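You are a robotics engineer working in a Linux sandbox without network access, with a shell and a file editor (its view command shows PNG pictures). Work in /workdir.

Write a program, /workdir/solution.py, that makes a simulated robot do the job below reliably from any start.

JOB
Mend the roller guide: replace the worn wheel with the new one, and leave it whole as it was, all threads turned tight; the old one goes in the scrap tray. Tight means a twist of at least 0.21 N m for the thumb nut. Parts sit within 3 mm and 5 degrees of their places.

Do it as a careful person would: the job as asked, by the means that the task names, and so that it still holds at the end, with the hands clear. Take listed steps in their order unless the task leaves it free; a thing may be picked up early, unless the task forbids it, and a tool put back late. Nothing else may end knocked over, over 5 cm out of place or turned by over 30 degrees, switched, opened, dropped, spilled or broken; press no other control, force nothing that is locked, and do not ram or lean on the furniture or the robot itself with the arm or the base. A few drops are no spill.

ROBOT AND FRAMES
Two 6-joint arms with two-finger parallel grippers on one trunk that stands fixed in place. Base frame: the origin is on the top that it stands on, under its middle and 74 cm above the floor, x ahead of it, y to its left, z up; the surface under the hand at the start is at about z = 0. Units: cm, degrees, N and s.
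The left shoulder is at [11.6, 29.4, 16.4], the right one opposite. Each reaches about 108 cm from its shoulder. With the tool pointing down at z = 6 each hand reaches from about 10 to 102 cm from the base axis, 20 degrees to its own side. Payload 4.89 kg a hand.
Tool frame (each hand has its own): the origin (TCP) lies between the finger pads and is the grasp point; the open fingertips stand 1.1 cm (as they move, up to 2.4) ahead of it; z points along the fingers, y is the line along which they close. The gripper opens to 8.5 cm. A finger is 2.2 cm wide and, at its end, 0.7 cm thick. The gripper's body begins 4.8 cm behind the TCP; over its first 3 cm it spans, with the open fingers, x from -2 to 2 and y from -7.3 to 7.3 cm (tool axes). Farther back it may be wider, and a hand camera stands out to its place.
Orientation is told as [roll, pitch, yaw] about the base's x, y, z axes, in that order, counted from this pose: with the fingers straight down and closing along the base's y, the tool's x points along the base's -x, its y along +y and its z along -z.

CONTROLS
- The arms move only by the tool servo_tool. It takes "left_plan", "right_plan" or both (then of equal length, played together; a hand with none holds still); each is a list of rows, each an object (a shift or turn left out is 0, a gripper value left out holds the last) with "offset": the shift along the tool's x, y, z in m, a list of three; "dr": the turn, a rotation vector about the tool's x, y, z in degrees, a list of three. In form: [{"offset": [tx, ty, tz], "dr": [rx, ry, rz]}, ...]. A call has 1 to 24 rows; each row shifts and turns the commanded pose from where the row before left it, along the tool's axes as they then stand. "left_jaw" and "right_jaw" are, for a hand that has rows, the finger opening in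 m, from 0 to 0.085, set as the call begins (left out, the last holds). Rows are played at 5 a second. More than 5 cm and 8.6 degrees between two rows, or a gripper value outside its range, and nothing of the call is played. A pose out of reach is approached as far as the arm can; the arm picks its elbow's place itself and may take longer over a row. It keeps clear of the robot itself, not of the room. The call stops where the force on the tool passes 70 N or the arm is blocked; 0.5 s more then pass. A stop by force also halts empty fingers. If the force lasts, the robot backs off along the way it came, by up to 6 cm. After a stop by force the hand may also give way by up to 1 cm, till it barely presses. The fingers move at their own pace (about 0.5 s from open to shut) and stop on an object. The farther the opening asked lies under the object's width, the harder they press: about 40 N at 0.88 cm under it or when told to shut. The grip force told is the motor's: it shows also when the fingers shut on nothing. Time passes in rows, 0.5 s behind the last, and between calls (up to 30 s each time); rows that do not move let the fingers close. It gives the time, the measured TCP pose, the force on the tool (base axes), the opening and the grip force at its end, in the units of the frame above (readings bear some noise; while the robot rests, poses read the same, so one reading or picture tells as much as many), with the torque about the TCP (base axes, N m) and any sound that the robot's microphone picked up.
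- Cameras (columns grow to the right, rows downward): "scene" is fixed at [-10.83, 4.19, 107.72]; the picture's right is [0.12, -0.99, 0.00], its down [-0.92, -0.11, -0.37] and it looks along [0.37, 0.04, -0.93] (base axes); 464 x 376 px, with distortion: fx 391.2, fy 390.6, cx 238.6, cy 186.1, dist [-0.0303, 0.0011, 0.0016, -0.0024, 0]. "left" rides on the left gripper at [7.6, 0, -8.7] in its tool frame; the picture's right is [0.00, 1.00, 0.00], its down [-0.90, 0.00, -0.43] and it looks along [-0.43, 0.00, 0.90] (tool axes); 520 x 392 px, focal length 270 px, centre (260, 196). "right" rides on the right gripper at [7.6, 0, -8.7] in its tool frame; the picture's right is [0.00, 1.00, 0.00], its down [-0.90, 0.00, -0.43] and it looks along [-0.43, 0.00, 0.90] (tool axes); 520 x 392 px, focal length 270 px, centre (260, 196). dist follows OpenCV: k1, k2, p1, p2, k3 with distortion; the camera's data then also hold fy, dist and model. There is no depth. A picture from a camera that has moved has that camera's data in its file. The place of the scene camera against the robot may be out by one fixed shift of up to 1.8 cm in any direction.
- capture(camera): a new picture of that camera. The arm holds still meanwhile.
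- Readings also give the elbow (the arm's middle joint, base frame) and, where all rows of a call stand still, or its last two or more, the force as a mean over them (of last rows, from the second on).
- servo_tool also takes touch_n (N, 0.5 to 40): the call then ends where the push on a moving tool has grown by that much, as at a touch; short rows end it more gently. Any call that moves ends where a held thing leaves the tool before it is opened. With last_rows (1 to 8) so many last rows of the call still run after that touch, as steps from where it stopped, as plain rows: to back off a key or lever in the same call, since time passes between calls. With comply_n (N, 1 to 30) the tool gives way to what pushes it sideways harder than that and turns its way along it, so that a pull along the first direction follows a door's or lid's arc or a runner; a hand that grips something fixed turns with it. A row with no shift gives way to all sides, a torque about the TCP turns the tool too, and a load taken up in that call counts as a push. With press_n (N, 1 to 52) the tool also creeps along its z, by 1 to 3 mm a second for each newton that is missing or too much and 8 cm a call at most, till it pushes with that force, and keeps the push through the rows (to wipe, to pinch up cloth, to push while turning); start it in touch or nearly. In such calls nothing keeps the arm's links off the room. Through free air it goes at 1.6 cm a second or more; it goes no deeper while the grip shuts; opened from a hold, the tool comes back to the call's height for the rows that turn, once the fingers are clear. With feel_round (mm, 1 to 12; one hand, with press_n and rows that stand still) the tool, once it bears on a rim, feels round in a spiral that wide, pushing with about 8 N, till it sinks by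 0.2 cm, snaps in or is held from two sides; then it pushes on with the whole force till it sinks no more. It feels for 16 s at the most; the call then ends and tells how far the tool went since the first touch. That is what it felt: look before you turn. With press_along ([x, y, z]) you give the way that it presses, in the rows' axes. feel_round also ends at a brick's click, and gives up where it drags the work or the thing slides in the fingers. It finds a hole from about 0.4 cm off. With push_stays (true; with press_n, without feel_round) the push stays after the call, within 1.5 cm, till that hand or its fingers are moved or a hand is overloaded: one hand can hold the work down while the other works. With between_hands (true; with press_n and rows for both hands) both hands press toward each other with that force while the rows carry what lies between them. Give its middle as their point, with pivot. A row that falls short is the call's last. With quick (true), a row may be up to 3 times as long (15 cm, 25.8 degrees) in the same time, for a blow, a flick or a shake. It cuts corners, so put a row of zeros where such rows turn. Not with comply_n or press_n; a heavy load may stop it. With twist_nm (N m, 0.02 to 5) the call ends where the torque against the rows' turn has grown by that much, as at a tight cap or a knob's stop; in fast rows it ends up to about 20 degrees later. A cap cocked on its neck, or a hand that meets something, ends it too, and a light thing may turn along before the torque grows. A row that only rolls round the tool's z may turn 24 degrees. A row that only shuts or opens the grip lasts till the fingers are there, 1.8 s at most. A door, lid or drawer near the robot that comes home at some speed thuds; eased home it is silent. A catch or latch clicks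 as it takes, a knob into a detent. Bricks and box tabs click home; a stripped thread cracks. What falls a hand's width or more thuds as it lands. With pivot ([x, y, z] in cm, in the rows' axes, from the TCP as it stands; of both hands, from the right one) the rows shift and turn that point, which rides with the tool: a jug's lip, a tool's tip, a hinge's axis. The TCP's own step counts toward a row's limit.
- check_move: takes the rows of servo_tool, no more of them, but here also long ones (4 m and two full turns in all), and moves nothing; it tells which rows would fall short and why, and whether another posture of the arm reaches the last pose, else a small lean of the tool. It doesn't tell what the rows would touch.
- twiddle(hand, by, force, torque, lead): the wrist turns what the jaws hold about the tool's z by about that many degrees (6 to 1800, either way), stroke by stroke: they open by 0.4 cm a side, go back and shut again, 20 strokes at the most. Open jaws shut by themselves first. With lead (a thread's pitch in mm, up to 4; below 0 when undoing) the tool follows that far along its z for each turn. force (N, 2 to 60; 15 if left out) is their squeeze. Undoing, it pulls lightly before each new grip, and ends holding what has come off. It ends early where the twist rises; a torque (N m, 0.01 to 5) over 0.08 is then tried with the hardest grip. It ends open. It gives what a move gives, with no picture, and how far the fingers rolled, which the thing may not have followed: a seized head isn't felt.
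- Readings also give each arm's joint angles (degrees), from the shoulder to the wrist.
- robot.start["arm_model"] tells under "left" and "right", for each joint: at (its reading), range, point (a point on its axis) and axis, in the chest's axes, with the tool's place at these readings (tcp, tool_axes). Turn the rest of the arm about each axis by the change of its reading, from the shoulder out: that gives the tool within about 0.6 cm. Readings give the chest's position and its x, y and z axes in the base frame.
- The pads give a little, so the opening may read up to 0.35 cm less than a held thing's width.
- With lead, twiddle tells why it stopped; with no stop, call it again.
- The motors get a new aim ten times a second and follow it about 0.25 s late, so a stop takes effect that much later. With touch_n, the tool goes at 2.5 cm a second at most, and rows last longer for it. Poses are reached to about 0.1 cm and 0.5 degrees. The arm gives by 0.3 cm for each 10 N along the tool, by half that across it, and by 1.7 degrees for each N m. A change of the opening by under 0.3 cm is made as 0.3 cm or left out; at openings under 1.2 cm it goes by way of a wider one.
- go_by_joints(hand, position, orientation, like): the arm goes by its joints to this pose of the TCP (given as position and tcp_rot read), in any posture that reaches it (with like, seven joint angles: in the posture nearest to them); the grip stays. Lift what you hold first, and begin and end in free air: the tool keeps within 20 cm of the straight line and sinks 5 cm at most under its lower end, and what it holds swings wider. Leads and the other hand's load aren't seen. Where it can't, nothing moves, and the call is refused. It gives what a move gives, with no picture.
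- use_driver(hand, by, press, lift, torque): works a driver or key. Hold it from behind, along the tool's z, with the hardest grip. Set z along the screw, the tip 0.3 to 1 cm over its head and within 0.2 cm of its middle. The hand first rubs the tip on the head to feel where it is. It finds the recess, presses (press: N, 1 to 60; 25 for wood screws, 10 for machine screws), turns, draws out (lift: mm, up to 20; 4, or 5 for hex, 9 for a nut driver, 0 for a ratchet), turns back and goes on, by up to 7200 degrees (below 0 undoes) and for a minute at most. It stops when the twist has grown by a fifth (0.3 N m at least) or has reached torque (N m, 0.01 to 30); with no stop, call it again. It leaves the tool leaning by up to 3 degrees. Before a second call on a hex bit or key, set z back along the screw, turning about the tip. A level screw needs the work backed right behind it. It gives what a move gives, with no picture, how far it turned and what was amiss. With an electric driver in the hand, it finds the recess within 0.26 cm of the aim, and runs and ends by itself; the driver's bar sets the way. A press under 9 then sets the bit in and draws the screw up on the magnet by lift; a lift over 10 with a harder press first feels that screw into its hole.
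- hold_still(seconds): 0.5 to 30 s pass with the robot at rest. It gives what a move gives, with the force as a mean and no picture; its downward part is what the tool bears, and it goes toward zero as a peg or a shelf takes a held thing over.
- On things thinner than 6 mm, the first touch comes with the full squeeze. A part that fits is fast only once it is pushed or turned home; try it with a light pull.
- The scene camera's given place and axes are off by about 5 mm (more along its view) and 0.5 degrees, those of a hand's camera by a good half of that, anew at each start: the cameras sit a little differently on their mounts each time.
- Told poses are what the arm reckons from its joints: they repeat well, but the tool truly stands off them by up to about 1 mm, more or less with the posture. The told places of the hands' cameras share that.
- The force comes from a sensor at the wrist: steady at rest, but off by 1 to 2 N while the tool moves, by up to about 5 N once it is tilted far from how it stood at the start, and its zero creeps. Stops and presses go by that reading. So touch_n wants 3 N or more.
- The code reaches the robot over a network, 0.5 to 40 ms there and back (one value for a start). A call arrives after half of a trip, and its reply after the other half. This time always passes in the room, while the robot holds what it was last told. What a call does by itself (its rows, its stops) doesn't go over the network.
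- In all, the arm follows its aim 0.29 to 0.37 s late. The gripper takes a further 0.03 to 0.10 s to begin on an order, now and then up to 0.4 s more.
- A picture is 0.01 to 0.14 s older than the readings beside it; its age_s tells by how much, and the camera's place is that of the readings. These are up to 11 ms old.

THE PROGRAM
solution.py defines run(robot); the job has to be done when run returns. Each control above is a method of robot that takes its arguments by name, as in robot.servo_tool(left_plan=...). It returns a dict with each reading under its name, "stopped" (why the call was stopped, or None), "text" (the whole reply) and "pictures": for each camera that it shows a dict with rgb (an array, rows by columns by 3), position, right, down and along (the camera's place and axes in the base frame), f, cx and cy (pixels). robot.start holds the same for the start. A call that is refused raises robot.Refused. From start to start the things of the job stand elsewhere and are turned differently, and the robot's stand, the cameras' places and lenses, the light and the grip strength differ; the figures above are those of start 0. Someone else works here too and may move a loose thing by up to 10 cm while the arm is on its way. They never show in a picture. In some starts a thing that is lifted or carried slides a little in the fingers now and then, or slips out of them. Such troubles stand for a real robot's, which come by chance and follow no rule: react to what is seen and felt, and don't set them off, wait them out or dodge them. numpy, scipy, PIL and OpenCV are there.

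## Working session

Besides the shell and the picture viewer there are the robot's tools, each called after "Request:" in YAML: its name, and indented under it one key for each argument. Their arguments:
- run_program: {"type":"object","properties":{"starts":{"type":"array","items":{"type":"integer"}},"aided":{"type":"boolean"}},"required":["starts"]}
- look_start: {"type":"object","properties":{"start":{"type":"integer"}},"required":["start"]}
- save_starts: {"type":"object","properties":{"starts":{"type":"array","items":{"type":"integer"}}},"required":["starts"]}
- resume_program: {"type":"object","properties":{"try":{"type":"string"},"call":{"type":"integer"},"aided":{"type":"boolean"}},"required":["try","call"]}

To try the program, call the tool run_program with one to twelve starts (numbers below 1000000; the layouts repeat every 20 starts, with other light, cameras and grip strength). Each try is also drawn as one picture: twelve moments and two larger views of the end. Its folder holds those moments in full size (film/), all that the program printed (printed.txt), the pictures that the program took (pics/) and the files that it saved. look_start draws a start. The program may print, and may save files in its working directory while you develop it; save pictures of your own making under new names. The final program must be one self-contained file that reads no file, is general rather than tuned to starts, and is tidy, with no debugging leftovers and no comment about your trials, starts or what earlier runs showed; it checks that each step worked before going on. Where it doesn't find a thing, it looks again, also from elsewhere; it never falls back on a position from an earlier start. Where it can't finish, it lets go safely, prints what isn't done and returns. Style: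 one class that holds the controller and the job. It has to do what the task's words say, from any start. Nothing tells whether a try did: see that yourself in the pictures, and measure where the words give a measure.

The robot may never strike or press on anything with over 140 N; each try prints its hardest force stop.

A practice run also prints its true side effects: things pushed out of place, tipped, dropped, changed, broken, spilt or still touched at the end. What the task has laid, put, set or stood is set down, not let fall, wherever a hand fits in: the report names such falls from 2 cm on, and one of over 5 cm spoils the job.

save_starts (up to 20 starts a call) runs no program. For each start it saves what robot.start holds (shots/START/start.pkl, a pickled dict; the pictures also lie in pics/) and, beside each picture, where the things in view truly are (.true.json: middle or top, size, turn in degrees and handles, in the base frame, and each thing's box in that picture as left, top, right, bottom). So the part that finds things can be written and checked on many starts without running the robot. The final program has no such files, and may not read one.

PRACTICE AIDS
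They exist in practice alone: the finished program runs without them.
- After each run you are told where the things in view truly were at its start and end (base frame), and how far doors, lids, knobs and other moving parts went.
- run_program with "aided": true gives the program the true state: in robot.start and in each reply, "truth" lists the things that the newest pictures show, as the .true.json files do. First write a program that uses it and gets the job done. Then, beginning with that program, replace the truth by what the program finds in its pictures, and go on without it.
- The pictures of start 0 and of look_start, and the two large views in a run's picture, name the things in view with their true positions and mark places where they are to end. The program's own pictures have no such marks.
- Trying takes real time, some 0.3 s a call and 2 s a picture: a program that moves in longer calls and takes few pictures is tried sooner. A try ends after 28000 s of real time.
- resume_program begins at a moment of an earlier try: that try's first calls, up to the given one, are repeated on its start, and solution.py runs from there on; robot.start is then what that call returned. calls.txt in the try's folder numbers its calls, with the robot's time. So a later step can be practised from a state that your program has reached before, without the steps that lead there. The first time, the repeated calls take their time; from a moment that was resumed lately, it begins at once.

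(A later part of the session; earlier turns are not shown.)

```bash
cd /workdir; ls -la . dev runs; sed -n 1,330p dev/core.py
```

```text
.:
total 36
drwxr-xr-x  7 agent agent 4096 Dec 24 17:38 .
drwxr-xr-x 22 root  root  4096 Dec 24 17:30 ..
drwxr-xr-x  2 agent agent 4096 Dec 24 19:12 dev
drwxr-xr-x  2 agent agent 4096 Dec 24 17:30 pics
drwxr-xr-x 23 agent agent 4096 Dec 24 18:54 runs
drwxr-xr-x 22 agent agent 4096 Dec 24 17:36 shots
-rw-r--r--  1 agent agent 4943 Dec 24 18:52 solution.py
drwxr-xr-x  3 agent agent 4096 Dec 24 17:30 start0

dev:
total 9832
drwxr-xr-x 2 agent agent    4096 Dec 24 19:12 .
drwxr-xr-x 7 agent agent    4096 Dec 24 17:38 ..
-rw-r--r-- 1 agent agent 2413226 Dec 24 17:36 all0.png
-rw-r--r-- 1 agent agent 2437081 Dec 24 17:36 all1.png
-rw-r--r-- 1 agent agent   51663 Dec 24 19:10 core.py
-rw-r--r-- 1 agent agent     746 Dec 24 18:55 data.py
-rw-r--r-- 1 agent agent    4089 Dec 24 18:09 lib0.py
-rw-r--r-- 1 agent agent 1427770 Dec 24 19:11 m.png
-rw-r--r-- 1 agent agent 2592937 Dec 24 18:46 m2.png
-rw-r--r-- 1 agent agent     467 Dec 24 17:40 mont.py
-rw-r--r-- 1 agent agent     572 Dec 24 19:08 off.py
-rw-r--r-- 1 agent agent 1081333 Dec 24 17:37 s0.png
-rw-r--r-- 1 agent agent    1791 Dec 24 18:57 t1.py
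-rw-r--r-- 1 agent agent    1829 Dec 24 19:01 t2.py
-rw-r--r-- 1 agent agent    1316 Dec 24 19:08 t3.py
-rw-r--r-- 1 agent agent     678 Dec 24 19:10 t4.py
-rw-r--r-- 1 agent agent    2493 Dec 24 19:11 t5.py
-rw-r--r-- 1 agent agent    1977 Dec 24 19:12 t6.py
-rw-r--r-- 1 agent agent    3884 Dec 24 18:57 vis.py

runs:
total 92
drwxr-xr-x 23 agent agent 4096 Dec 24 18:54 .
drwxr-xr-x  7 agent agent 4096 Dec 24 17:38 ..
drwxr-xr-x  4 agent agent 4096 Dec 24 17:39 002_start1
drwxr-xr-x  4 agent agent 4096 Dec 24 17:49 003_start1
drwxr-xr-x  4 agent agent 4096 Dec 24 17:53 004_start0
drwxr-xr-x  4 agent agent 4096 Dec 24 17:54 004_start14
drwxr-xr-x  4 agent agent 4096 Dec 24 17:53 004_start15
drwxr-xr-x  4 agent agent 4096 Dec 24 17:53 004_start19
drwxr-xr-x  4 agent agent 4096 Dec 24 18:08 005_start7
drwxr-xr-x  4 agent agent 4096 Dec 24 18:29 006_start7
drwxr-xr-x  4 agent agent 4096 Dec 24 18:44 007_start7
drwxr-xr-x  4 agent agent 4096 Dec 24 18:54 008_start0
drwxr-xr-x  4 agent agent 4096 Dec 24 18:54 008_start10
drwxr-xr-x  4 agent agent 4096 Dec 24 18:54 008_start12
drwxr-xr-x  4 agent agent 4096 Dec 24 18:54 008_start13
drwxr-xr-x  4 agent agent 4096 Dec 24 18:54 008_start16
drwxr-xr-x  4 agent agent 4096 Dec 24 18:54 008_start18
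drwxr-xr-x  4 agent agent 4096 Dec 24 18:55 008_start2
drwxr-xr-x  4 agent agent 4096 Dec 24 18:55 008_start3
drwxr-xr-x  4 agent agent 4096 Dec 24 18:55 008_start5
drwxr-xr-x  4 agent agent 4096 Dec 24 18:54 008_start6
drwxr-xr-x  4 agent agent 4096 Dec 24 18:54 008_start8
drwxr-xr-x  4 agent agent 4096 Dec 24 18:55 008_start9
"""Mend the roller guide: swap its worn wheel for the new one and build it up again.

Lengths are in cm, angles in degrees, forces in N and torques in N m.
"""
from types import SimpleNamespace

import cv2
import numpy as np
from scipy.spatial.transform import Rotation

# Each kind of thing: size, colour, height of the TCP over its underside in a grasp, opening for it.
KINDS = {
    'guide': ((31.0, 6.4, 11.8), 'assembly', None, None),
    'tray': ((14.0, 11.0, 3.5), 'red', None, None),
    'bar': ((30.0, 2.8, 1.2), 'pale', 2.6, 5.0),
    'nut': ((3.1, 3.1, 2.4), 'blue', 3.1, 4.6),
    'wheel': ((5.2, 5.2, 2.2), 'orange', 2.87, 7.0),
    'worn wheel': ((5.2, 5.2, 2.2), 'brown', 2.87, 6.8),
    'spacer': ((2.2, 2.2, 1.8), 'black', 2.92, 4.0),
}
PINS, STUDS = (-7.4, 0.0, 7.4), (-13.2, 13.2)      # along the guide, from its middle
PLATE_TOP, PIN_TOP, STUD_TOP, TRAY_FLOOR = 1.4, 9.0, 10.2, 0.4
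LOWER_SEAT, SPACER_SEAT, UPPER_SEAT, BAR_SEAT, NUT_SEAT = 1.9, 4.1, 5.9, 8.2, 9.4
PITCH = 0.125                                      # of the studs' thread
STROKE = 330.0                                     # one roll of the wrist
TIGHT = 0.32                                       # twist for the nuts; the job asks for 0.21
HOVER = 18.0                                       # a TCP this high carries a part over the guide
TALL = 27.0                                        # height assumed for what stands about unnamed
REACH = (26.5, 83.0)                               # of a hand pointing down, from its arm's base
LOOKOUTS = ((33, 5, 0), (28, 5, 180), (30, -22, -90), (24, 24, 90), (42, -15, 90), (40, 18, 0))
MAP_CORNER, MAP_CELL, MAP_SHAPE = np.array([-20.0, -65.0]), 0.5, (200, 260)
UP = np.array([0.0, 0.0, 1.0])
DOWN = np.diag([-1.0, 1.0, -1.0])                  # the tool's axes at zero roll, pitch and yaw
STILL = {'offset': [0.0, 0.0, 0.0], 'dr': [0.0, 0.0, 0.0]}


class GuideMender:
    """The controller and the job. The right hand does the fitting; the left helps with reach."""

    Mishap = type('Mishap', (Exception,), {'__doc__': 'A step went wrong and can be tried again.'})

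    def __init__(self, robot):
        self.robot = robot
        self.state = robot.start
        self.hand = 'right'
        self.held = None
        self.mount = {'left': np.zeros(6), 'right': np.zeros(6)}   # each camera's shift and turn
        self.bare = np.zeros(MAP_SHAPE, bool)                      # where bare table has been seen
        self.tall = None                                           # distance to tall things
        self.guide = self.thing('guide', 'roller guide')
        self.tray = self.thing('tray', 'scrap tray')
        self.bar = self.thing('bar', 'tie bar', (0.0, BAR_SEAT))
        self.nuts = [self.thing('nut', f'thumb nut {i + 1}', (along, NUT_SEAT))
                     for i, along in enumerate(STUDS)]
        self.new = self.thing('wheel', 'new wheel')
        self.things = [self.guide, self.tray, self.bar, self.new] + self.nuts

    # ------------------------------------------------------------------ the job

    def run(self):
        todo = ['find the things, take the guide apart, swap the wheel and build it up again']
        try:
            worn, above = self.prepare()
            stack = self.nuts + [self.bar] + above
            steps = [(f'take off the {part.name}', self.set_aside, part) for part in stack]
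            steps += [('put the worn wheel in the tray', self.scrap, worn)]
            steps += [(f'fit the {part.name}', self.fit, part) for part in [self.new] + stack[::-1]]
            todo = [text for text, _, _ in steps] + ['check the guide']
            for text, action, part in steps:
                self.persist(action, part)
                print(f'Done: {todo.pop(0)}.')
            self.final_check()
            print('The guide is mended.')
        except (RuntimeError, self.Mishap, self.robot.Refused) as error:
            print(f'Stopped: {error}. Not done: {"; ".join(todo)}.')
        self.withdraw()

    def prepare(self):
        """Find everything and plan the parking; gives the worn wheel and the parts over it."""
        for self.hand in ('left', 'right'):
            self.go([*self.tool()[0][:2], 42.0], self.yaw())
        self.hand = 'left'
        self.use('right')
        views = self.survey()
        along, height = self.worn_seat(self.calibrate(views))
        self.new.seat = (along, height)
        worn = self.thing('worn wheel', 'worn wheel', (along, height))
        above = [self.thing(kind, name, (along, z)) for kind, name, z in (
            ('wheel', 'upper wheel', UPPER_SEAT), ('spacer', 'spacer', SPACER_SEAT)) if z > height]
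        self.things += [worn] + above
        self.map_tall_things()
        for part in [self.bar] + above + self.nuts:
            self.choose_spot(part)
        return worn, above

    def persist(self, action, part):
        """Do a step; after a mishap get back to a safe state and try it again."""
        for _ in range(7):
            try:
                return action(part)
            except self.Mishap as mishap:
                print(f'With the {part.name}: {mishap}.')
            try:
                self.back_off()
            except self.Mishap as mishap:
                print(f'While backing off: {mishap}.')
        raise RuntimeError(f'too many mishaps with the {part.name}')

    def set_aside(self, part):
        if part.mounted or not self.find(part):
            self.fetch(part, 'right')
            self.park()

    def scrap(self, worn):
        self.find(self.tray, must=True)
        for hand in ('right', 'left'):
            if self.in_reach(hand, self.tray.point):
                self.fetch(worn, hand)
                break
        else:
            raise RuntimeError('the tray is out of reach')
        self.put_in_tray()

    def fit(self, part):
        self.use('right')
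        self.locate_guide()
        self.fetch(part, 'right')
        if part.kind == 'nut':
            self.screw_on()
        else:
            self.slide_on()
        if not self.sits_right(part, self.locate_guide()):
            raise self.Mishap('it does not sit in its place')

    def final_check(self):
        view = self.locate_guide(aside=5.0)
        for part in [self.bar] + self.nuts:
            if not self.sits_right(part, view):
                raise RuntimeError(f'the {part.name} does not sit in its place')
        if self.tread_shades(view).min() < 0.6:
            raise RuntimeError('the guide does not show six good wheels')

    def back_off(self):
        """Get the hand clear and empty; what it holds is set down."""
        if self.held and self.held.mounted:
            self.release()
        if self.held is None:
            self.set_jaw(min(self.width() + 1.0, 8.5))
        self.rise()
        if self.held:
            self.park()

    def withdraw(self):
        try:
            self.back_off()
            self.go([*self.tool()[0][:2], max(self.tool()[0][2], 32.0)], self.yaw())
        except (RuntimeError, self.Mishap, self.robot.Refused) as error:
            print(f'The hand may not be clear: {error}.')

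    # ------------------------------------------------------------------ taking and putting

    def fetch(self, part, hand):
        """Get a part into that hand, off the guide or off the table, if need be by the other hand."""
        if not part.mounted and part.lost and not self.find(part):
            part.mounted = True                    # not on the table: it may have dropped onto its pin
        if part.mounted:
            self.use('right')
            self.locate_guide()
            self.use(hand)
            return self.unscrew(part) if part.kind == 'nut' else self.slide_off(part)
        if self.pick_up(part, hand):
            return
        if self.pick_up(part, 'left' if hand == 'right' else 'right'):
            self.park()
            if self.pick_up(part, hand):
                return
        raise RuntimeError(f'the {part.name} is out of reach')

    def pick_up(self, part, hand):
        """Take a part from the table after a close look; False if this hand cannot get at it."""
        for _ in range(4):
            yaw = self.grasp_yaw(part, hand, part.point)
            if yaw is None:
                return False
            aim = part.point + part.hold * UP
            self.go(aim + 7.0 * UP, yaw, part.opening)
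            if not self.sight(self.look(), part):
                part.lost = True
                raise self.Mishap('it is no longer where it was')
            if np.linalg.norm(part.point + part.hold * UP - aim) < 2.0:
                break
        if part.kind == 'bar':
            yaw = self.nearest(self.yaw_of(part.axes), 180, yaw)
        self.close_in(part, part.point, yaw, 3.0)
        self.rise(part.hold + 5.0)
        return True

    def slide_off(self, part):
        seat = self.on_guide(*part.seat)
        yaw = self.nearest(self.yaw_of(self.guide.axes), 180, self.heading(seat))
        part.point, part.axes = seat, self.guide.axes
        self.go([*seat[:2], HOVER - 2.0], yaw, part.opening)
        self.close_in(part, seat, yaw, max(3.0, 13.0 - seat[2] - part.hold))
        part.mounted = False
        if self.shift([(self.entry(part) + 0.8 - seat[2]) * UP], 0.5, touch_n=18):
            raise self.Mishap('it jams on the guide')
        self.rise()

    def close_in(self, part, point, yaw, above):
        """Come down on a part with care, grip it and note how it lies in the hand."""
        aim = point + part.hold * UP
        self.settle(aim + above * UP, self.turned(yaw) @ DOWN)
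        zero = self.force()
        if self.lower(aim[2], touch=8):
            part.lost = not part.mounted
            raise self.Mishap('the fingers met something')
        self.grip(part)
        if part.mounted:
            self.ease(zero)
        tcp, axes = self.tool()
        offset = axes.T @ (point - tcp) * [1.0, 0.0, 1.0]
        lie = self.nearest(yaw, 180, self.yaw_of(part.axes)) - yaw if part.kind == 'bar' else 0.0
        part.grasp = (offset, DOWN @ self.turned(lie))

    def grip(self, part, squeeze=0.7):
        self.held = None
        self.set_jaw(part.size[1] - squeeze)
        if abs(self.width() - part.size[1] + 0.05) > 0.3:
            part.mounted, part.lost = False, True
            raise self.Mishap('the fingers did not get it')
        self.held = part

    def release(self):
        part, self.held = self.held, None
        self.set_jaw(part.opening)
        if self.width() < part.opening - 0.4:
            self.set_jaw(part.opening)

    def park(self):
        """Set the held part down on its spot, or on another one if that is no longer free."""
        part = self.held
        for _ in range(4):
            if part.spot is None:
                self.choose_spot(part)
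            point, yaw = part.spot
            yaw = self.nearest(yaw, 360, self.heading(point))
            if self.can_reach(point + part.hold * UP, yaw):
                self.go(point + 15.0 * UP, yaw)
                if self.spot_is_free(self.look(), part):
                    return self.set_down(0.0)
            self.note_taken(part)
        raise RuntimeError(f'there is no free place for the {part.name}')

    def put_in_tray(self):
        worn = self.held
        for _ in range(3):
            aim = self.tray.point + TRAY_FLOOR * UP
            yaw = self.grasp_yaw(worn, self.hand, aim)
            if yaw is None:
                raise RuntimeError('the tray is out of reach')
            self.go(aim + 24.0 * UP, yaw)
            if not self.sight(self.look(), self.tray):
                raise self.Mishap('the tray is no longer where it was')
            if np.linalg.norm((self.tray.point - aim)[:2]) < 1.5:
                break
        self.go(self.tray.point + 9.0 * UP, yaw)
        self.set_down(TRAY_FLOOR)

    def set_down(self, floor):
        part = self.held
        self.shift([(floor + part.hold + 2.5 - self.tool()[0][2]) * UP], 2.5)
        touched = self.lower(floor + part.hold - 0.4, touch=4, gently=[floor + part.hold])
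        if not touched or self.tool()[0][2] > floor + part.hold + 1.5:
            raise self.Mishap('it did not come down as expected')
        point, part.axes = self.held_pose()
        part.point, part.lost = np.array([*point[:2], floor]), False
        part.axes = self.turned(self.yaw_of(part.axes))
        self.release()
        self.rise(9.0)

    # ------------------------------------------------------------------ fitting

    def entry(self, part):
        """The height at which a part's underside meets its pin or stud."""
        return STUD_TOP if part.kind in ('nut', 'bar') else PIN_TOP

    def present(self, yaw):
        """Bring the held part upright just over its pin, allowing for any slide in the fingers."""
        part = self.held
        aim = self.on_guide(part.seat[0], self.entry(part))
        self.go([*aim[:2], HOVER], yaw)
        self.review_grasp(self.look())
        offset, lie = part.grasp
        axes = self.turned(self.nearest(yaw, 180, self.yaw_of(self.held_pose()[1]))) @ lie.T
        self.settle(aim + 0.7 * UP - axes @ offset, axes)

    def slide_on(self):
        part = self.held
        seat = self.on_guide(*part.seat)
        yaw = self.yaw_of(self.guide.axes)
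        if part.kind == 'bar':
            yaw = self.nearest(yaw + self.yaw() - self.yaw_of(self.held_pose()[1]), 360, self.heading(seat))
        self.present(yaw)
        zero = self.force()
        home = self.tool()[0][2] - self.held_pose()[0][2] + seat[2]
        marks = [home, home + self.entry(part) - seat[2]] + [home + PIN_TOP - BAR_SEAT] * (part.kind == 'bar')
        for attempt in range(4):
            if not self.lower(home - 0.5, touch=6, gently=marks):
                raise self.Mishap('it found no seat')
            if self.tool()[0][2] < home + 0.3:
                break
            if not self.ease(zero):
                self.play([STILL] * 3, press_n=6, feel_round=4)
                self.ease(zero)
        if self.tool()[0][2] > home + 0.6:
            raise self.Mishap('it does not go on')
        part.mounted = True
        self.release()
        self.rise()

    def unscrew(self, nut):
        seat = self.on_guide(*nut.seat)
        yaw = self.heading(seat) - STROKE / 2
        self.go([*seat[:2], HOVER - 1.0], yaw, nut.opening)
        self.close_in(nut, seat, yaw, 3.0)
        for stroke in range(14):
            if stroke:
                self.regrip(nut, STROKE, -0.25)
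            slow = 0.0 if stroke else 30.0
            self.play(self.roll(-slow, 5.0, PITCH) + self.roll(slow - STROKE, 23.8, PITCH))
```

```bash
cd /workdir; sed -n 330,720p dev/core.py
```

```text
            self.play(self.roll(-slow, 5.0, PITCH) + self.roll(slow - STROKE, 23.8, PITCH))
            if not self.holds_fast():
                nut.mounted = False
                return self.rise()
        raise RuntimeError(f'the {nut.name} does not come off')

    def screw_on(self):
        nut = self.held
        self.present(self.heading(self.on_guide(*nut.seat)) + STROKE / 2)
        self.start_thread(nut)
        stud = self.on_guide(nut.seat[0], self.held_pose()[0][2] - 0.25 + nut.hold)
        self.release()
        self.settle(stud, self.turned(self.yaw()) @ DOWN)
        turned = STROKE
        for _ in range(14):
            self.regrip(nut, self.yaw() - self.heading(stud) - STROKE / 2)
            start = self.yaw()
            seated = self.play(self.roll(STROKE, 23.8 if turned < 1500 else 14.0, PITCH), twist_nm=0.15)
            turned += start - self.yaw()
            if seated and self.tighten(nut):
                self.release()
                return self.rise()
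        raise self.Mishap('it does not come tight')

    def start_thread(self, nut):
        """Set the nut on its stud and turn it about its own axis until the thread holds it."""
        zero = self.force()
        contact = self.tool()[0][2] - 0.7
        if not self.lower(contact - 0.7, touch=4, gently=[contact]):
            raise self.Mishap('it did not meet its stud')
        self.ease(zero)
        offset, lie = nut.grasp
        count = int(np.ceil(STROKE / 8.0))
        turn = -STROKE / count * lie[:, 2]
        row = self.row(offset - self.rotation(turn) @ offset, turn)
        self.play([row] * count, press_n=4)
        if not self.holds_fast():
            raise self.Mishap('the thread did not take')
        nut.mounted = True

    def tighten(self, nut):
        """Turn on in small steps with a hard grip until the twist stays over the mark."""
        self.regrip(nut, self.yaw() - self.heading(self.tool()[0]) - 60.0, squeeze=1.0)
        for _ in range(40):
            self.play(self.roll(2.5, 2.5, PITCH) + [STILL])
            if self.twist(1) > TIGHT - 0.06 and self.twist(6) > TIGHT:
                return True
        return False

    def regrip(self, nut, by, rise=0.0, squeeze=0.7):
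        """Let go of a nut on its stud, roll the wrist by that much and take hold again."""
        self.held = None
        self.set_jaw(nut.opening - 0.3)
        self.play([self.row(-rise * UP)] + self.roll(by, 23.8))
        self.grip(nut, squeeze)

    def holds_fast(self):
        """Pull lightly on the held nut, and stay so: does its thread hold it back?"""
        self.play([STILL] * 2)
        before = self.force()[2]
        self.play([self.row(-0.25 * UP)] + [STILL] * 3)
        return self.force()[2] < before - 2.5

    def ease(self, zero):
        """Give way to a sideways load on the hand; tells whether there was one."""
        self.play([STILL] * 2)
        load = (self.force() - zero) * [1.0, 1.0, 0.0]
        if np.linalg.norm(load) < 2.0:
            return False
        self.shift([np.clip(0.015 * load, -0.25, 0.25)], 0.2)
        return True

    # ------------------------------------------------------------------ room to work

    def map_tall_things(self):
        """Whatever hides the table and is none of the known things counts as tall."""
        cells = self.map_cells()
        blocked = ~self.bare & (self.outside(self.guide, cells, (4.5, 1.5)) > 0)
        for thing in (self.tray, self.new):
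            blocked &= self.outside(thing, cells) > 1.3 * thing.size[2]
        blocked = cv2.morphologyEx(blocked.astype(np.uint8), cv2.MORPH_OPEN, np.ones((5, 5), np.uint8))
        for middle, radius in ((np.zeros(2), 7.0), (self.arm('left')[0], 10.0), (self.arm('right')[0], 10.0)):
            blocked |= np.linalg.norm(cells[..., :2] - middle, axis=2) < radius
        self.tall = MAP_CELL * (cv2.distanceTransform(1 - blocked, cv2.DIST_L2, 5)
                                - cv2.distanceTransform(blocked, cv2.DIST_L2, 5))

    def map_cells(self):
        flat = MAP_CORNER + MAP_CELL * np.moveaxis(np.indices(MAP_SHAPE), 0, -1)
        return np.dstack([flat, np.zeros(MAP_SHAPE)])

    def on_map(self, layer, points):
        index = np.clip(np.rint((points[..., :2] - MAP_CORNER) / MAP_CELL), 0, np.array(MAP_SHAPE) - 1)
        return layer[index[..., 0].astype(int), index[..., 1].astype(int)]

    def outside(self, thing, points, wider=(0.0, 0.0), at=None):
        """How far points lie outside a thing's footprint (negative: inside)."""
        point, axes = at or (thing.point, thing.axes)
        local = (points[..., :2] - point[:2]) @ axes[:2, :2]
        if thing.size[0] == thing.size[1]:
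            return np.linalg.norm(local, axis=-1) - thing.size[0] / 2
        over = np.abs(local) - thing.size[:2] / 2 - wider
        return np.linalg.norm(np.maximum(over, 0), axis=-1) + np.minimum(over.max(axis=-1), 0)

    def body(self, part, opening):
        """Points on the gripper, its camera and a part in it, about the TCP at zero yaw."""
        half = opening / 2
        finger = ((half + 0.8, -2.4), (half + 1.6, 0.0), (min(half + 3.2, 7.3), 2.4), (7.3, 4.8), (3.5, 4.8))
        points = [(x, side * y, z) for x in (-1.4, 1.4) for side in (-1, 1) for y, z in finger]
        points += [(x, y, 7.0) for x in (-10.0, -7.0, -4.0, 4.0) for y in (-2.0, 2.0)]
        if part:
            points += list(self.footprint(part) - (part.hold + 0.5) * UP)
        return np.array(points)

    def footprint(self, part, wider=0.0):
        length, width = part.size[:2] / 2 + wider
        if part.kind != 'bar':
            return np.vstack([self.circle(length, 0.0, 12)[0], np.zeros(3)])
        return np.array([(x, y, 0.0) for x in np.linspace(-length, length, 15) for y in (-width, width)])

    def placed(self, shape, points, yaws):
        """A shape's points for each of the poses."""
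        return np.asarray(points)[:, None] + shape @ self.turned(yaws).transpose(0, 2, 1)

    def gaps(self, points, part=None, spots=False):
        """The room that each set of points leaves to the known things, and to the tall ones."""
        near = np.full(points.shape[:-1], 20.0)
        for thing in self.things:
            if thing is part or thing is self.held:
                continue
            places = [(thing.point, thing.axes)] if not (thing.mounted or thing.point is None) else []
            if spots and thing.spot:
                places.append((thing.spot[0], self.turned(thing.spot[1])))
            for place in places:
                aside = self.outside(thing, points, at=place)
                aside = np.abs(aside + 0.15) - 0.15 if thing is self.tray and not spots else aside
                near = np.minimum(near, np.maximum(aside, points[..., 2] - place[0][2] - thing.size[2]))
        tall = points[..., 2] - TALL
        if self.tall is not None:
            tall = np.maximum(tall, self.on_map(self.tall, points))
        return near.min(axis=-1), tall.min(axis=-1)

    def grasp_yaw(self, part, hand, point):
        """The best yaw for that hand to hold a part at that point, or None; takes the hand into use."""
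        if not self.in_reach(hand, point):
            return None
        self.use(hand)
        middle, lie = self.heading(point), self.yaw_of(part.axes)
        yaws = self.nearest(lie + np.arange(0, 360, 180 if part.kind == 'bar' else 15), 360, middle)
        yaws = np.clip(yaws, middle - 170, middle + 170)
        aim = point + part.hold * UP
        near, tall = self.gaps(self.placed(self.body(None, part.opening), [aim] * len(yaws), yaws), part)
        merit = (2 * np.minimum(near, 1.5) + np.minimum(tall, 3.0) - np.abs(yaws - middle) / 400
                 + 0.6 * np.isclose(self.nearest(yaws, 360, lie), lie))
        return next((yaw for yaw in yaws[np.argsort(-merit)][:12] if self.can_reach(aim, yaw)), None)

    def choose_spot(self, part):
        """Reserve a bare place near the guide, in reach of both hands, with room for the fingers."""
        cells = self.map_cells()[::3, ::3].reshape(-1, 3)
        cells = cells[self.on_map(self.bare, cells) & (cells[:, 0] > 9.0)
                      & self.in_reach('left', cells, 2.0) & self.in_reach('right', cells, 2.0)]
        across = self.yaw_of(self.guide.axes)
        best = (-np.inf, None)
        for yaw in across + np.arange(-90, 91, 15 if part.kind == 'bar' else 45):
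            yaws = np.full(len(cells), yaw)
            foot = self.placed(self.footprint(part, 0.8), cells, yaws)
            hand = self.placed(self.body(None, part.opening), cells + part.hold * UP, yaws)
            room = np.minimum.reduce([self.gaps(foot, part, True)[0] - 1.2, self.gaps(foot, part, True)[1],
                                      *self.gaps(hand, part, True)])
            way = np.linalg.norm((cells - self.on_guide(*part.seat))[:, :2], axis=1)
            merit = np.minimum(room, 2.5) - way / 25 - abs(yaw - across) / 300
            merit[~self.on_map(self.bare, foot).all(axis=1) | (room < 0.3)] = -np.inf
            if merit.max() > best[0]:
                best = (merit.max(), (cells[merit.argmax()], yaw))
        if best[1] is None:
            raise RuntimeError(f'there is no free place for the {part.name}')
        part.spot = best[1]

    def spot_is_free(self, view, part):
        """Is the part's spot bare, as far as the fingers and the part itself let the camera see?"""
        point, yaw = part.spot
        ring = self.footprint(part, 1.0) if part.kind == 'bar' else np.vstack(
            [self.footprint(part, wider) for wider in (-0.5, 0.7)])
        pixels = self.project(view, point + ring @ self.turned(yaw).T)[None]
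        colours = ('orange', 'blue', 'red') if part.kind == 'bar' else ('not table',)
        return sum(self.sample(self.colour(view, name), pixels).mean() for name in colours) < 0.12

    def note_taken(self, part):
        point, yaw = part.spot
        self.bare &= self.outside(part, self.map_cells(), at=(point, self.turned(yaw))) > 1.0
        part.spot = None

    # ------------------------------------------------------------------ finding things

    def survey(self):
        """Look over the table until the guide, the tray and the new wheel have been seen."""
        views, wanted = [], [self.guide, self.tray, self.new]
        for view in self.lookouts():
            views.append(view)
            wanted = [thing for thing in wanted if not self.sight(view, thing)]
            if not wanted and len(views) > 1:
                return views
        raise RuntimeError(f'the {wanted[0].name} is nowhere to be seen')

    def lookouts(self):
        for x, y, yaw in LOOKOUTS:
            point = np.array([x, y if self.hand == 'right' else -y, 40.0])
            yaw = self.nearest(yaw if self.hand == 'right' else -yaw, 360, self.heading(point))
            self.go(point, yaw, 8.5)
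            yield self.look()

    def find(self, thing, must=False):
        """Look for a thing from over its last place, then from all over the table."""
        if not thing.lost:
            return True
        point = np.array([*thing.point[:2], 29.0])
        views = []
        if self.in_reach(self.hand, point):
            views = (self.look() for yaw in self.nearest(self.yaw() + np.array([0, 180]), 360, self.heading(point))
                     if self.go(point, yaw, 8.5) is None)
        if any(self.sight(view, thing) for source in (views, self.lookouts()) for view in source):
            return True
        if must:
            raise RuntimeError(f'the {thing.name} is nowhere to be seen')
        return False

    def calibrate(self, views):
        """Fit the camera's seat on the hand to views of the whole guide; gives a slanting view."""
        across = self.yaw_of(self.guide.axes)
        for along, aside, z, turn in ((0.0, 0.0, 21.0, 90), (STUDS[1], 0.0, 17.5, 0),
                                      (0.0, 5.0, 21.0, -90), (STUDS[0], 0.0, 17.5, -180)):
            point = self.on_guide(along, z, aside)
            self.go(point, self.within_roll(across + turn, point), 8.5)
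            views.append(self.look())
        found = self.match(views, self.guide, [1, 1, 0, 0, 0, 2], mount=[0.4] * 3 + [0.5] * 3, reach=10)
        if found.score < 0.25:
            raise RuntimeError('the guide does not look as it should')
        self.guide.point, self.guide.axes, self.mount[self.hand] = found.point, found.axes, found.mount
        return views[-2]

    def locate_guide(self, aside=0.0):
        """Measure the guide afresh from its side, searching for it if it has been moved."""
        for _ in range(3):
            self.find(self.guide, must=True)
            turn = 90 if self.yaw() > self.yaw_of(self.guide.axes) and not aside else -90
            point = self.on_guide(0.0, 21.0, aside)
            self.go(point, self.within_roll(self.yaw_of(self.guide.axes) + turn, point))
            view, before = self.look(), self.guide.point
            self.guide.lost = not self.sight(view, self.guide)
            if not self.guide.lost and np.linalg.norm(self.guide.point - before) < 1.0:
                return view
        raise RuntimeError('the guide cannot be measured')

    def tread_shades(self, view):
        """How orange each wheel's tread is against the others, by pin and level."""
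        shades = np.zeros((3, 2))
        for i, along in enumerate(PINS):
            for j, z in enumerate((LOWER_SEAT, UPPER_SEAT)):
                rim, normals = self.circle(2.6, 1.1, 36)
                rim = rim + self.on_guide(along, z)
                facing = normals @ (self.guide.axes[:, 1] * np.sign((view.eye - rim[0]) @ self.guide.axes[:, 1]))
                rgb = self.sample(view.rgb, self.project(view, rim[facing > 0.85])[None])[0]
                shades[i, j] = np.median(rgb[:, 0] - rgb[:, 2])
        return shades / np.median(shades, axis=0)

    def worn_seat(self, view):
        shades = self.tread_shades(view)
        if (shades < 0.6).sum() != 1:
            raise RuntimeError('no single worn wheel is to be seen')
        pin, level = np.unravel_index(shades.argmin(), shades.shape)
        return PINS[pin], (LOWER_SEAT, UPPER_SEAT)[level]

    def sits_right(self, part, view):
        """Is the part on the guide, level and at its height? The spacer is judged by touch alone."""
        if part.kind == 'spacer':
            return True
        part.point, part.axes = self.on_guide(*part.seat), self.guide.axes
        found = self.match([view], part, [0.15, 0.15, 0.5, 0, 2 * (part.kind == 'bar'), 0.5 * (part.kind == 'bar')])
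        self.last_check = found
        return (found.score > 0.25 and np.linalg.norm(found.point - part.point) < 0.3
                and found.axes[2, 2] > np.cos(np.radians(1.2)))

    def sight(self, view, thing):
        """Look for a thing standing on the table; notes its pose if it is in this picture."""
        seeds = self.blobs(view, thing)
        if thing.point is not None:
            seeds = sorted(seeds, key=lambda seed: np.linalg.norm(seed[0] - thing.point))
            if thing.kind in ('guide', 'bar'):
                seeds.insert(0, (thing.point * [1, 1, 0], self.yaw_of(thing.axes)))
        others = [other.point for other in self.things if other.kind == thing.kind and other is not thing
                  and not (other.mounted or other.lost or other is self.held)]
        for point, yaw in seeds:
            known = 90.0 if thing.axes is None else self.yaw_of(thing.axes)
            long = thing.size[0] > thing.size[1]
            axes = self.turned(self.nearest(yaw, 180, known) if long else known)
            found = self.match([view], thing, [2, 2, 0, 0, 0, 5 * long], at=(point, axes), around='table', reach=12)
            if thing is self.guide:
                rims = np.vstack([self.circle(2.2, UPPER_SEAT + 2.2)[0] + [along, 0, 0] for along in PINS])
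                pixels = self.project(view, found.point + rims @ found.axes.T)[None]
                found.score *= self.sample(view.colours['orange'], pixels).mean() > 0.1
            if found.score > thing.enough and all(np.linalg.norm(found.point - p) > 2.0 for p in others):
                thing.point, thing.axes, thing.lost = found.point, found.axes, False
                return True
        return False

    def blobs(self, view, thing):
        """Places and yaws of the patches that have a thing's colour and about its size."""
        mask = (self.colour(view, thing.colour) > 0.5).astype(np.uint8)
        mask = cv2.morphologyEx(mask, cv2.MORPH_CLOSE, np.ones((5, 5), np.uint8))
        seeds = []
        for contour in cv2.findContours(mask, cv2.RETR_LIST, cv2.CHAIN_APPROX_NONE)[0]:
            rays = np.c_[(contour[:, 0] - view.centre) / view.focal, np.ones(len(contour))] @ view.axes
            if len(contour) < 16 or rays[:, 2].max() > -0.2:
                continue
            points = view.eye + rays * ((0.6 * thing.size[2] - view.eye[2]) / rays[:, 2:])
            middle, sides, yaw = cv2.minAreaRect(points[:, :2].astype(np.float32))
            size = np.sort(sides)[::-1]
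            if np.all(size > 0.7 * thing.size[:2]) and np.all(size < thing.size[:2] + 1.0 + thing.size[2]):
                seeds.append((np.array([*middle, 0.0]), yaw + 90 * (sides[1] > sides[0])))
        return seeds

    def review_grasp(self, view):
        """See whether the held part has slid in the fingers, and if so, how it lies now."""
        part = self.held
        point, axes = self.held_pose()
        found = self.match([view], part, [0.2, 0.03, 0.6, 0, 3, 0], at=(point, axes), reach=12)
        self.last_check = found
        if found.score > 0.2 and np.linalg.norm(found.point - point) > 0.15:
            tcp, tool = self.tool()
            part.grasp = (tool.T @ (found.point - tcp), tool.T @ found.axes)

    # ------------------------------------------------------------------ pictures

    def look(self):
        view = self.digest(self.robot.capture(camera=self.hand)['pictures'][self.hand])
        table = cv2.morphologyEx(view.colours['table'], cv2.MORPH_OPEN, np.ones((7, 7), np.uint8))
        self.bare |= self.sample(table, self.project(view, self.map_cells())) > 0.7
        return view

    def digest(self, picture):
        """A picture with its camera, and soft masks of colours as judged against the green table."""
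        rgb = np.asarray(picture['rgb'], np.float32)
        soft = cv2.GaussianBlur(rgb, (0, 0), 0.9) + 6
        red, blue = np.log(soft[..., 0] / soft[..., 1]), np.log(soft[..., 2] / soft[..., 1])
        green = (red + blue < -0.22) & (np.abs(red - blue) < 0.4) & (soft[..., 1] > 45)
        table = np.median(soft[green], axis=0) if green.sum() > 500 else np.float32([102, 120, 96])
        red, blue = red - np.log(table[0] / table[1]), blue - np.log(table[2] / table[1])
        light = (soft / table * np.float32([0.85, 1.0, 0.8])).max(axis=2)

        def ramp(values, none, full):
            return np.clip((values - none) / (full - none), 0, 1)

        tint = np.abs(red - blue)
        warm = ramp(red - blue, 0.3, 0.5) * ramp(red, 0.25, 0.4)
        crimson = ramp(blue + 0.4 * red, 0.2, 0.32) * ramp(red, 0.5, 0.7)
        colours = {
            'table': ramp(red + blue, 0.24, 0.14) * ramp(tint, 0.19, 0.13)
            * ramp(light, 0.25, 0.35) * ramp(light, 1.9, 1.6),
            'pale': ramp(red + blue, 0.16, 0.28) * ramp(tint, 0.36, 0.24) * ramp(light, 0.3, 0.45),
            'blue': ramp(blue - red, 0.25, 0.42) * ramp(blue, 0.3, 0.42),
            'red': warm * crimson,
            'orange': warm * (1 - crimson) * ramp(light, 0.6, 0.8),
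            'brown': ramp(red - blue, 0.2, 0.35) * (1 - crimson) * ramp(light, 1.0, 0.8),
        }
        colours['black'] = (1 - colours['table']) * ramp(tint, 0.4, 0.25) * ramp(light, 1.1, 0.85)
        colours['assembly'] = np.minimum(sum(colours[name] for name in ('pale', 'blue', 'orange', 'brown')),
                                         1 - cv2.dilate(colours['red'], np.ones((9, 9), np.uint8)))
        view = SimpleNamespace(
            rgb=cv2.GaussianBlur(rgb, (0, 0), 0.7), colours=colours, focal=picture['f'],
            centre=np.array([picture['cx'], picture['cy']]),
            told=(np.array(picture['position']), np.array([picture[k] for k in ('right', 'down', 'along')])))
        view.eye, view.axes = self.camera(view, self.mount[self.hand])
        return view

    def camera(self, view, mount):
        eye, axes = view.told
        return eye + mount[:3] @ axes, self.rotation(mount[3:]).T @ axes

    def project(self, view, points, mount=None):
        eye, axes = self.camera(view, self.mount[self.hand] if mount is None else mount)
        seen = (points - eye) @ axes.T
        return view.centre + view.focal * seen[..., :2] / np.maximum(seen[..., 2:], 0.01)

    @staticmethod
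    def colour(view, name):
        return 1 - view.colours[name[4:]] if name.startswith('not ') else view.colours[name]

    @staticmethod
    def sample(image, pixels):
        pixels = np.clip(pixels, -10, 2000).astype(np.float32)
        return cv2.remap(image.astype(np.float32), pixels[..., 0], pixels[..., 1], cv2.INTER_LINEAR)
```

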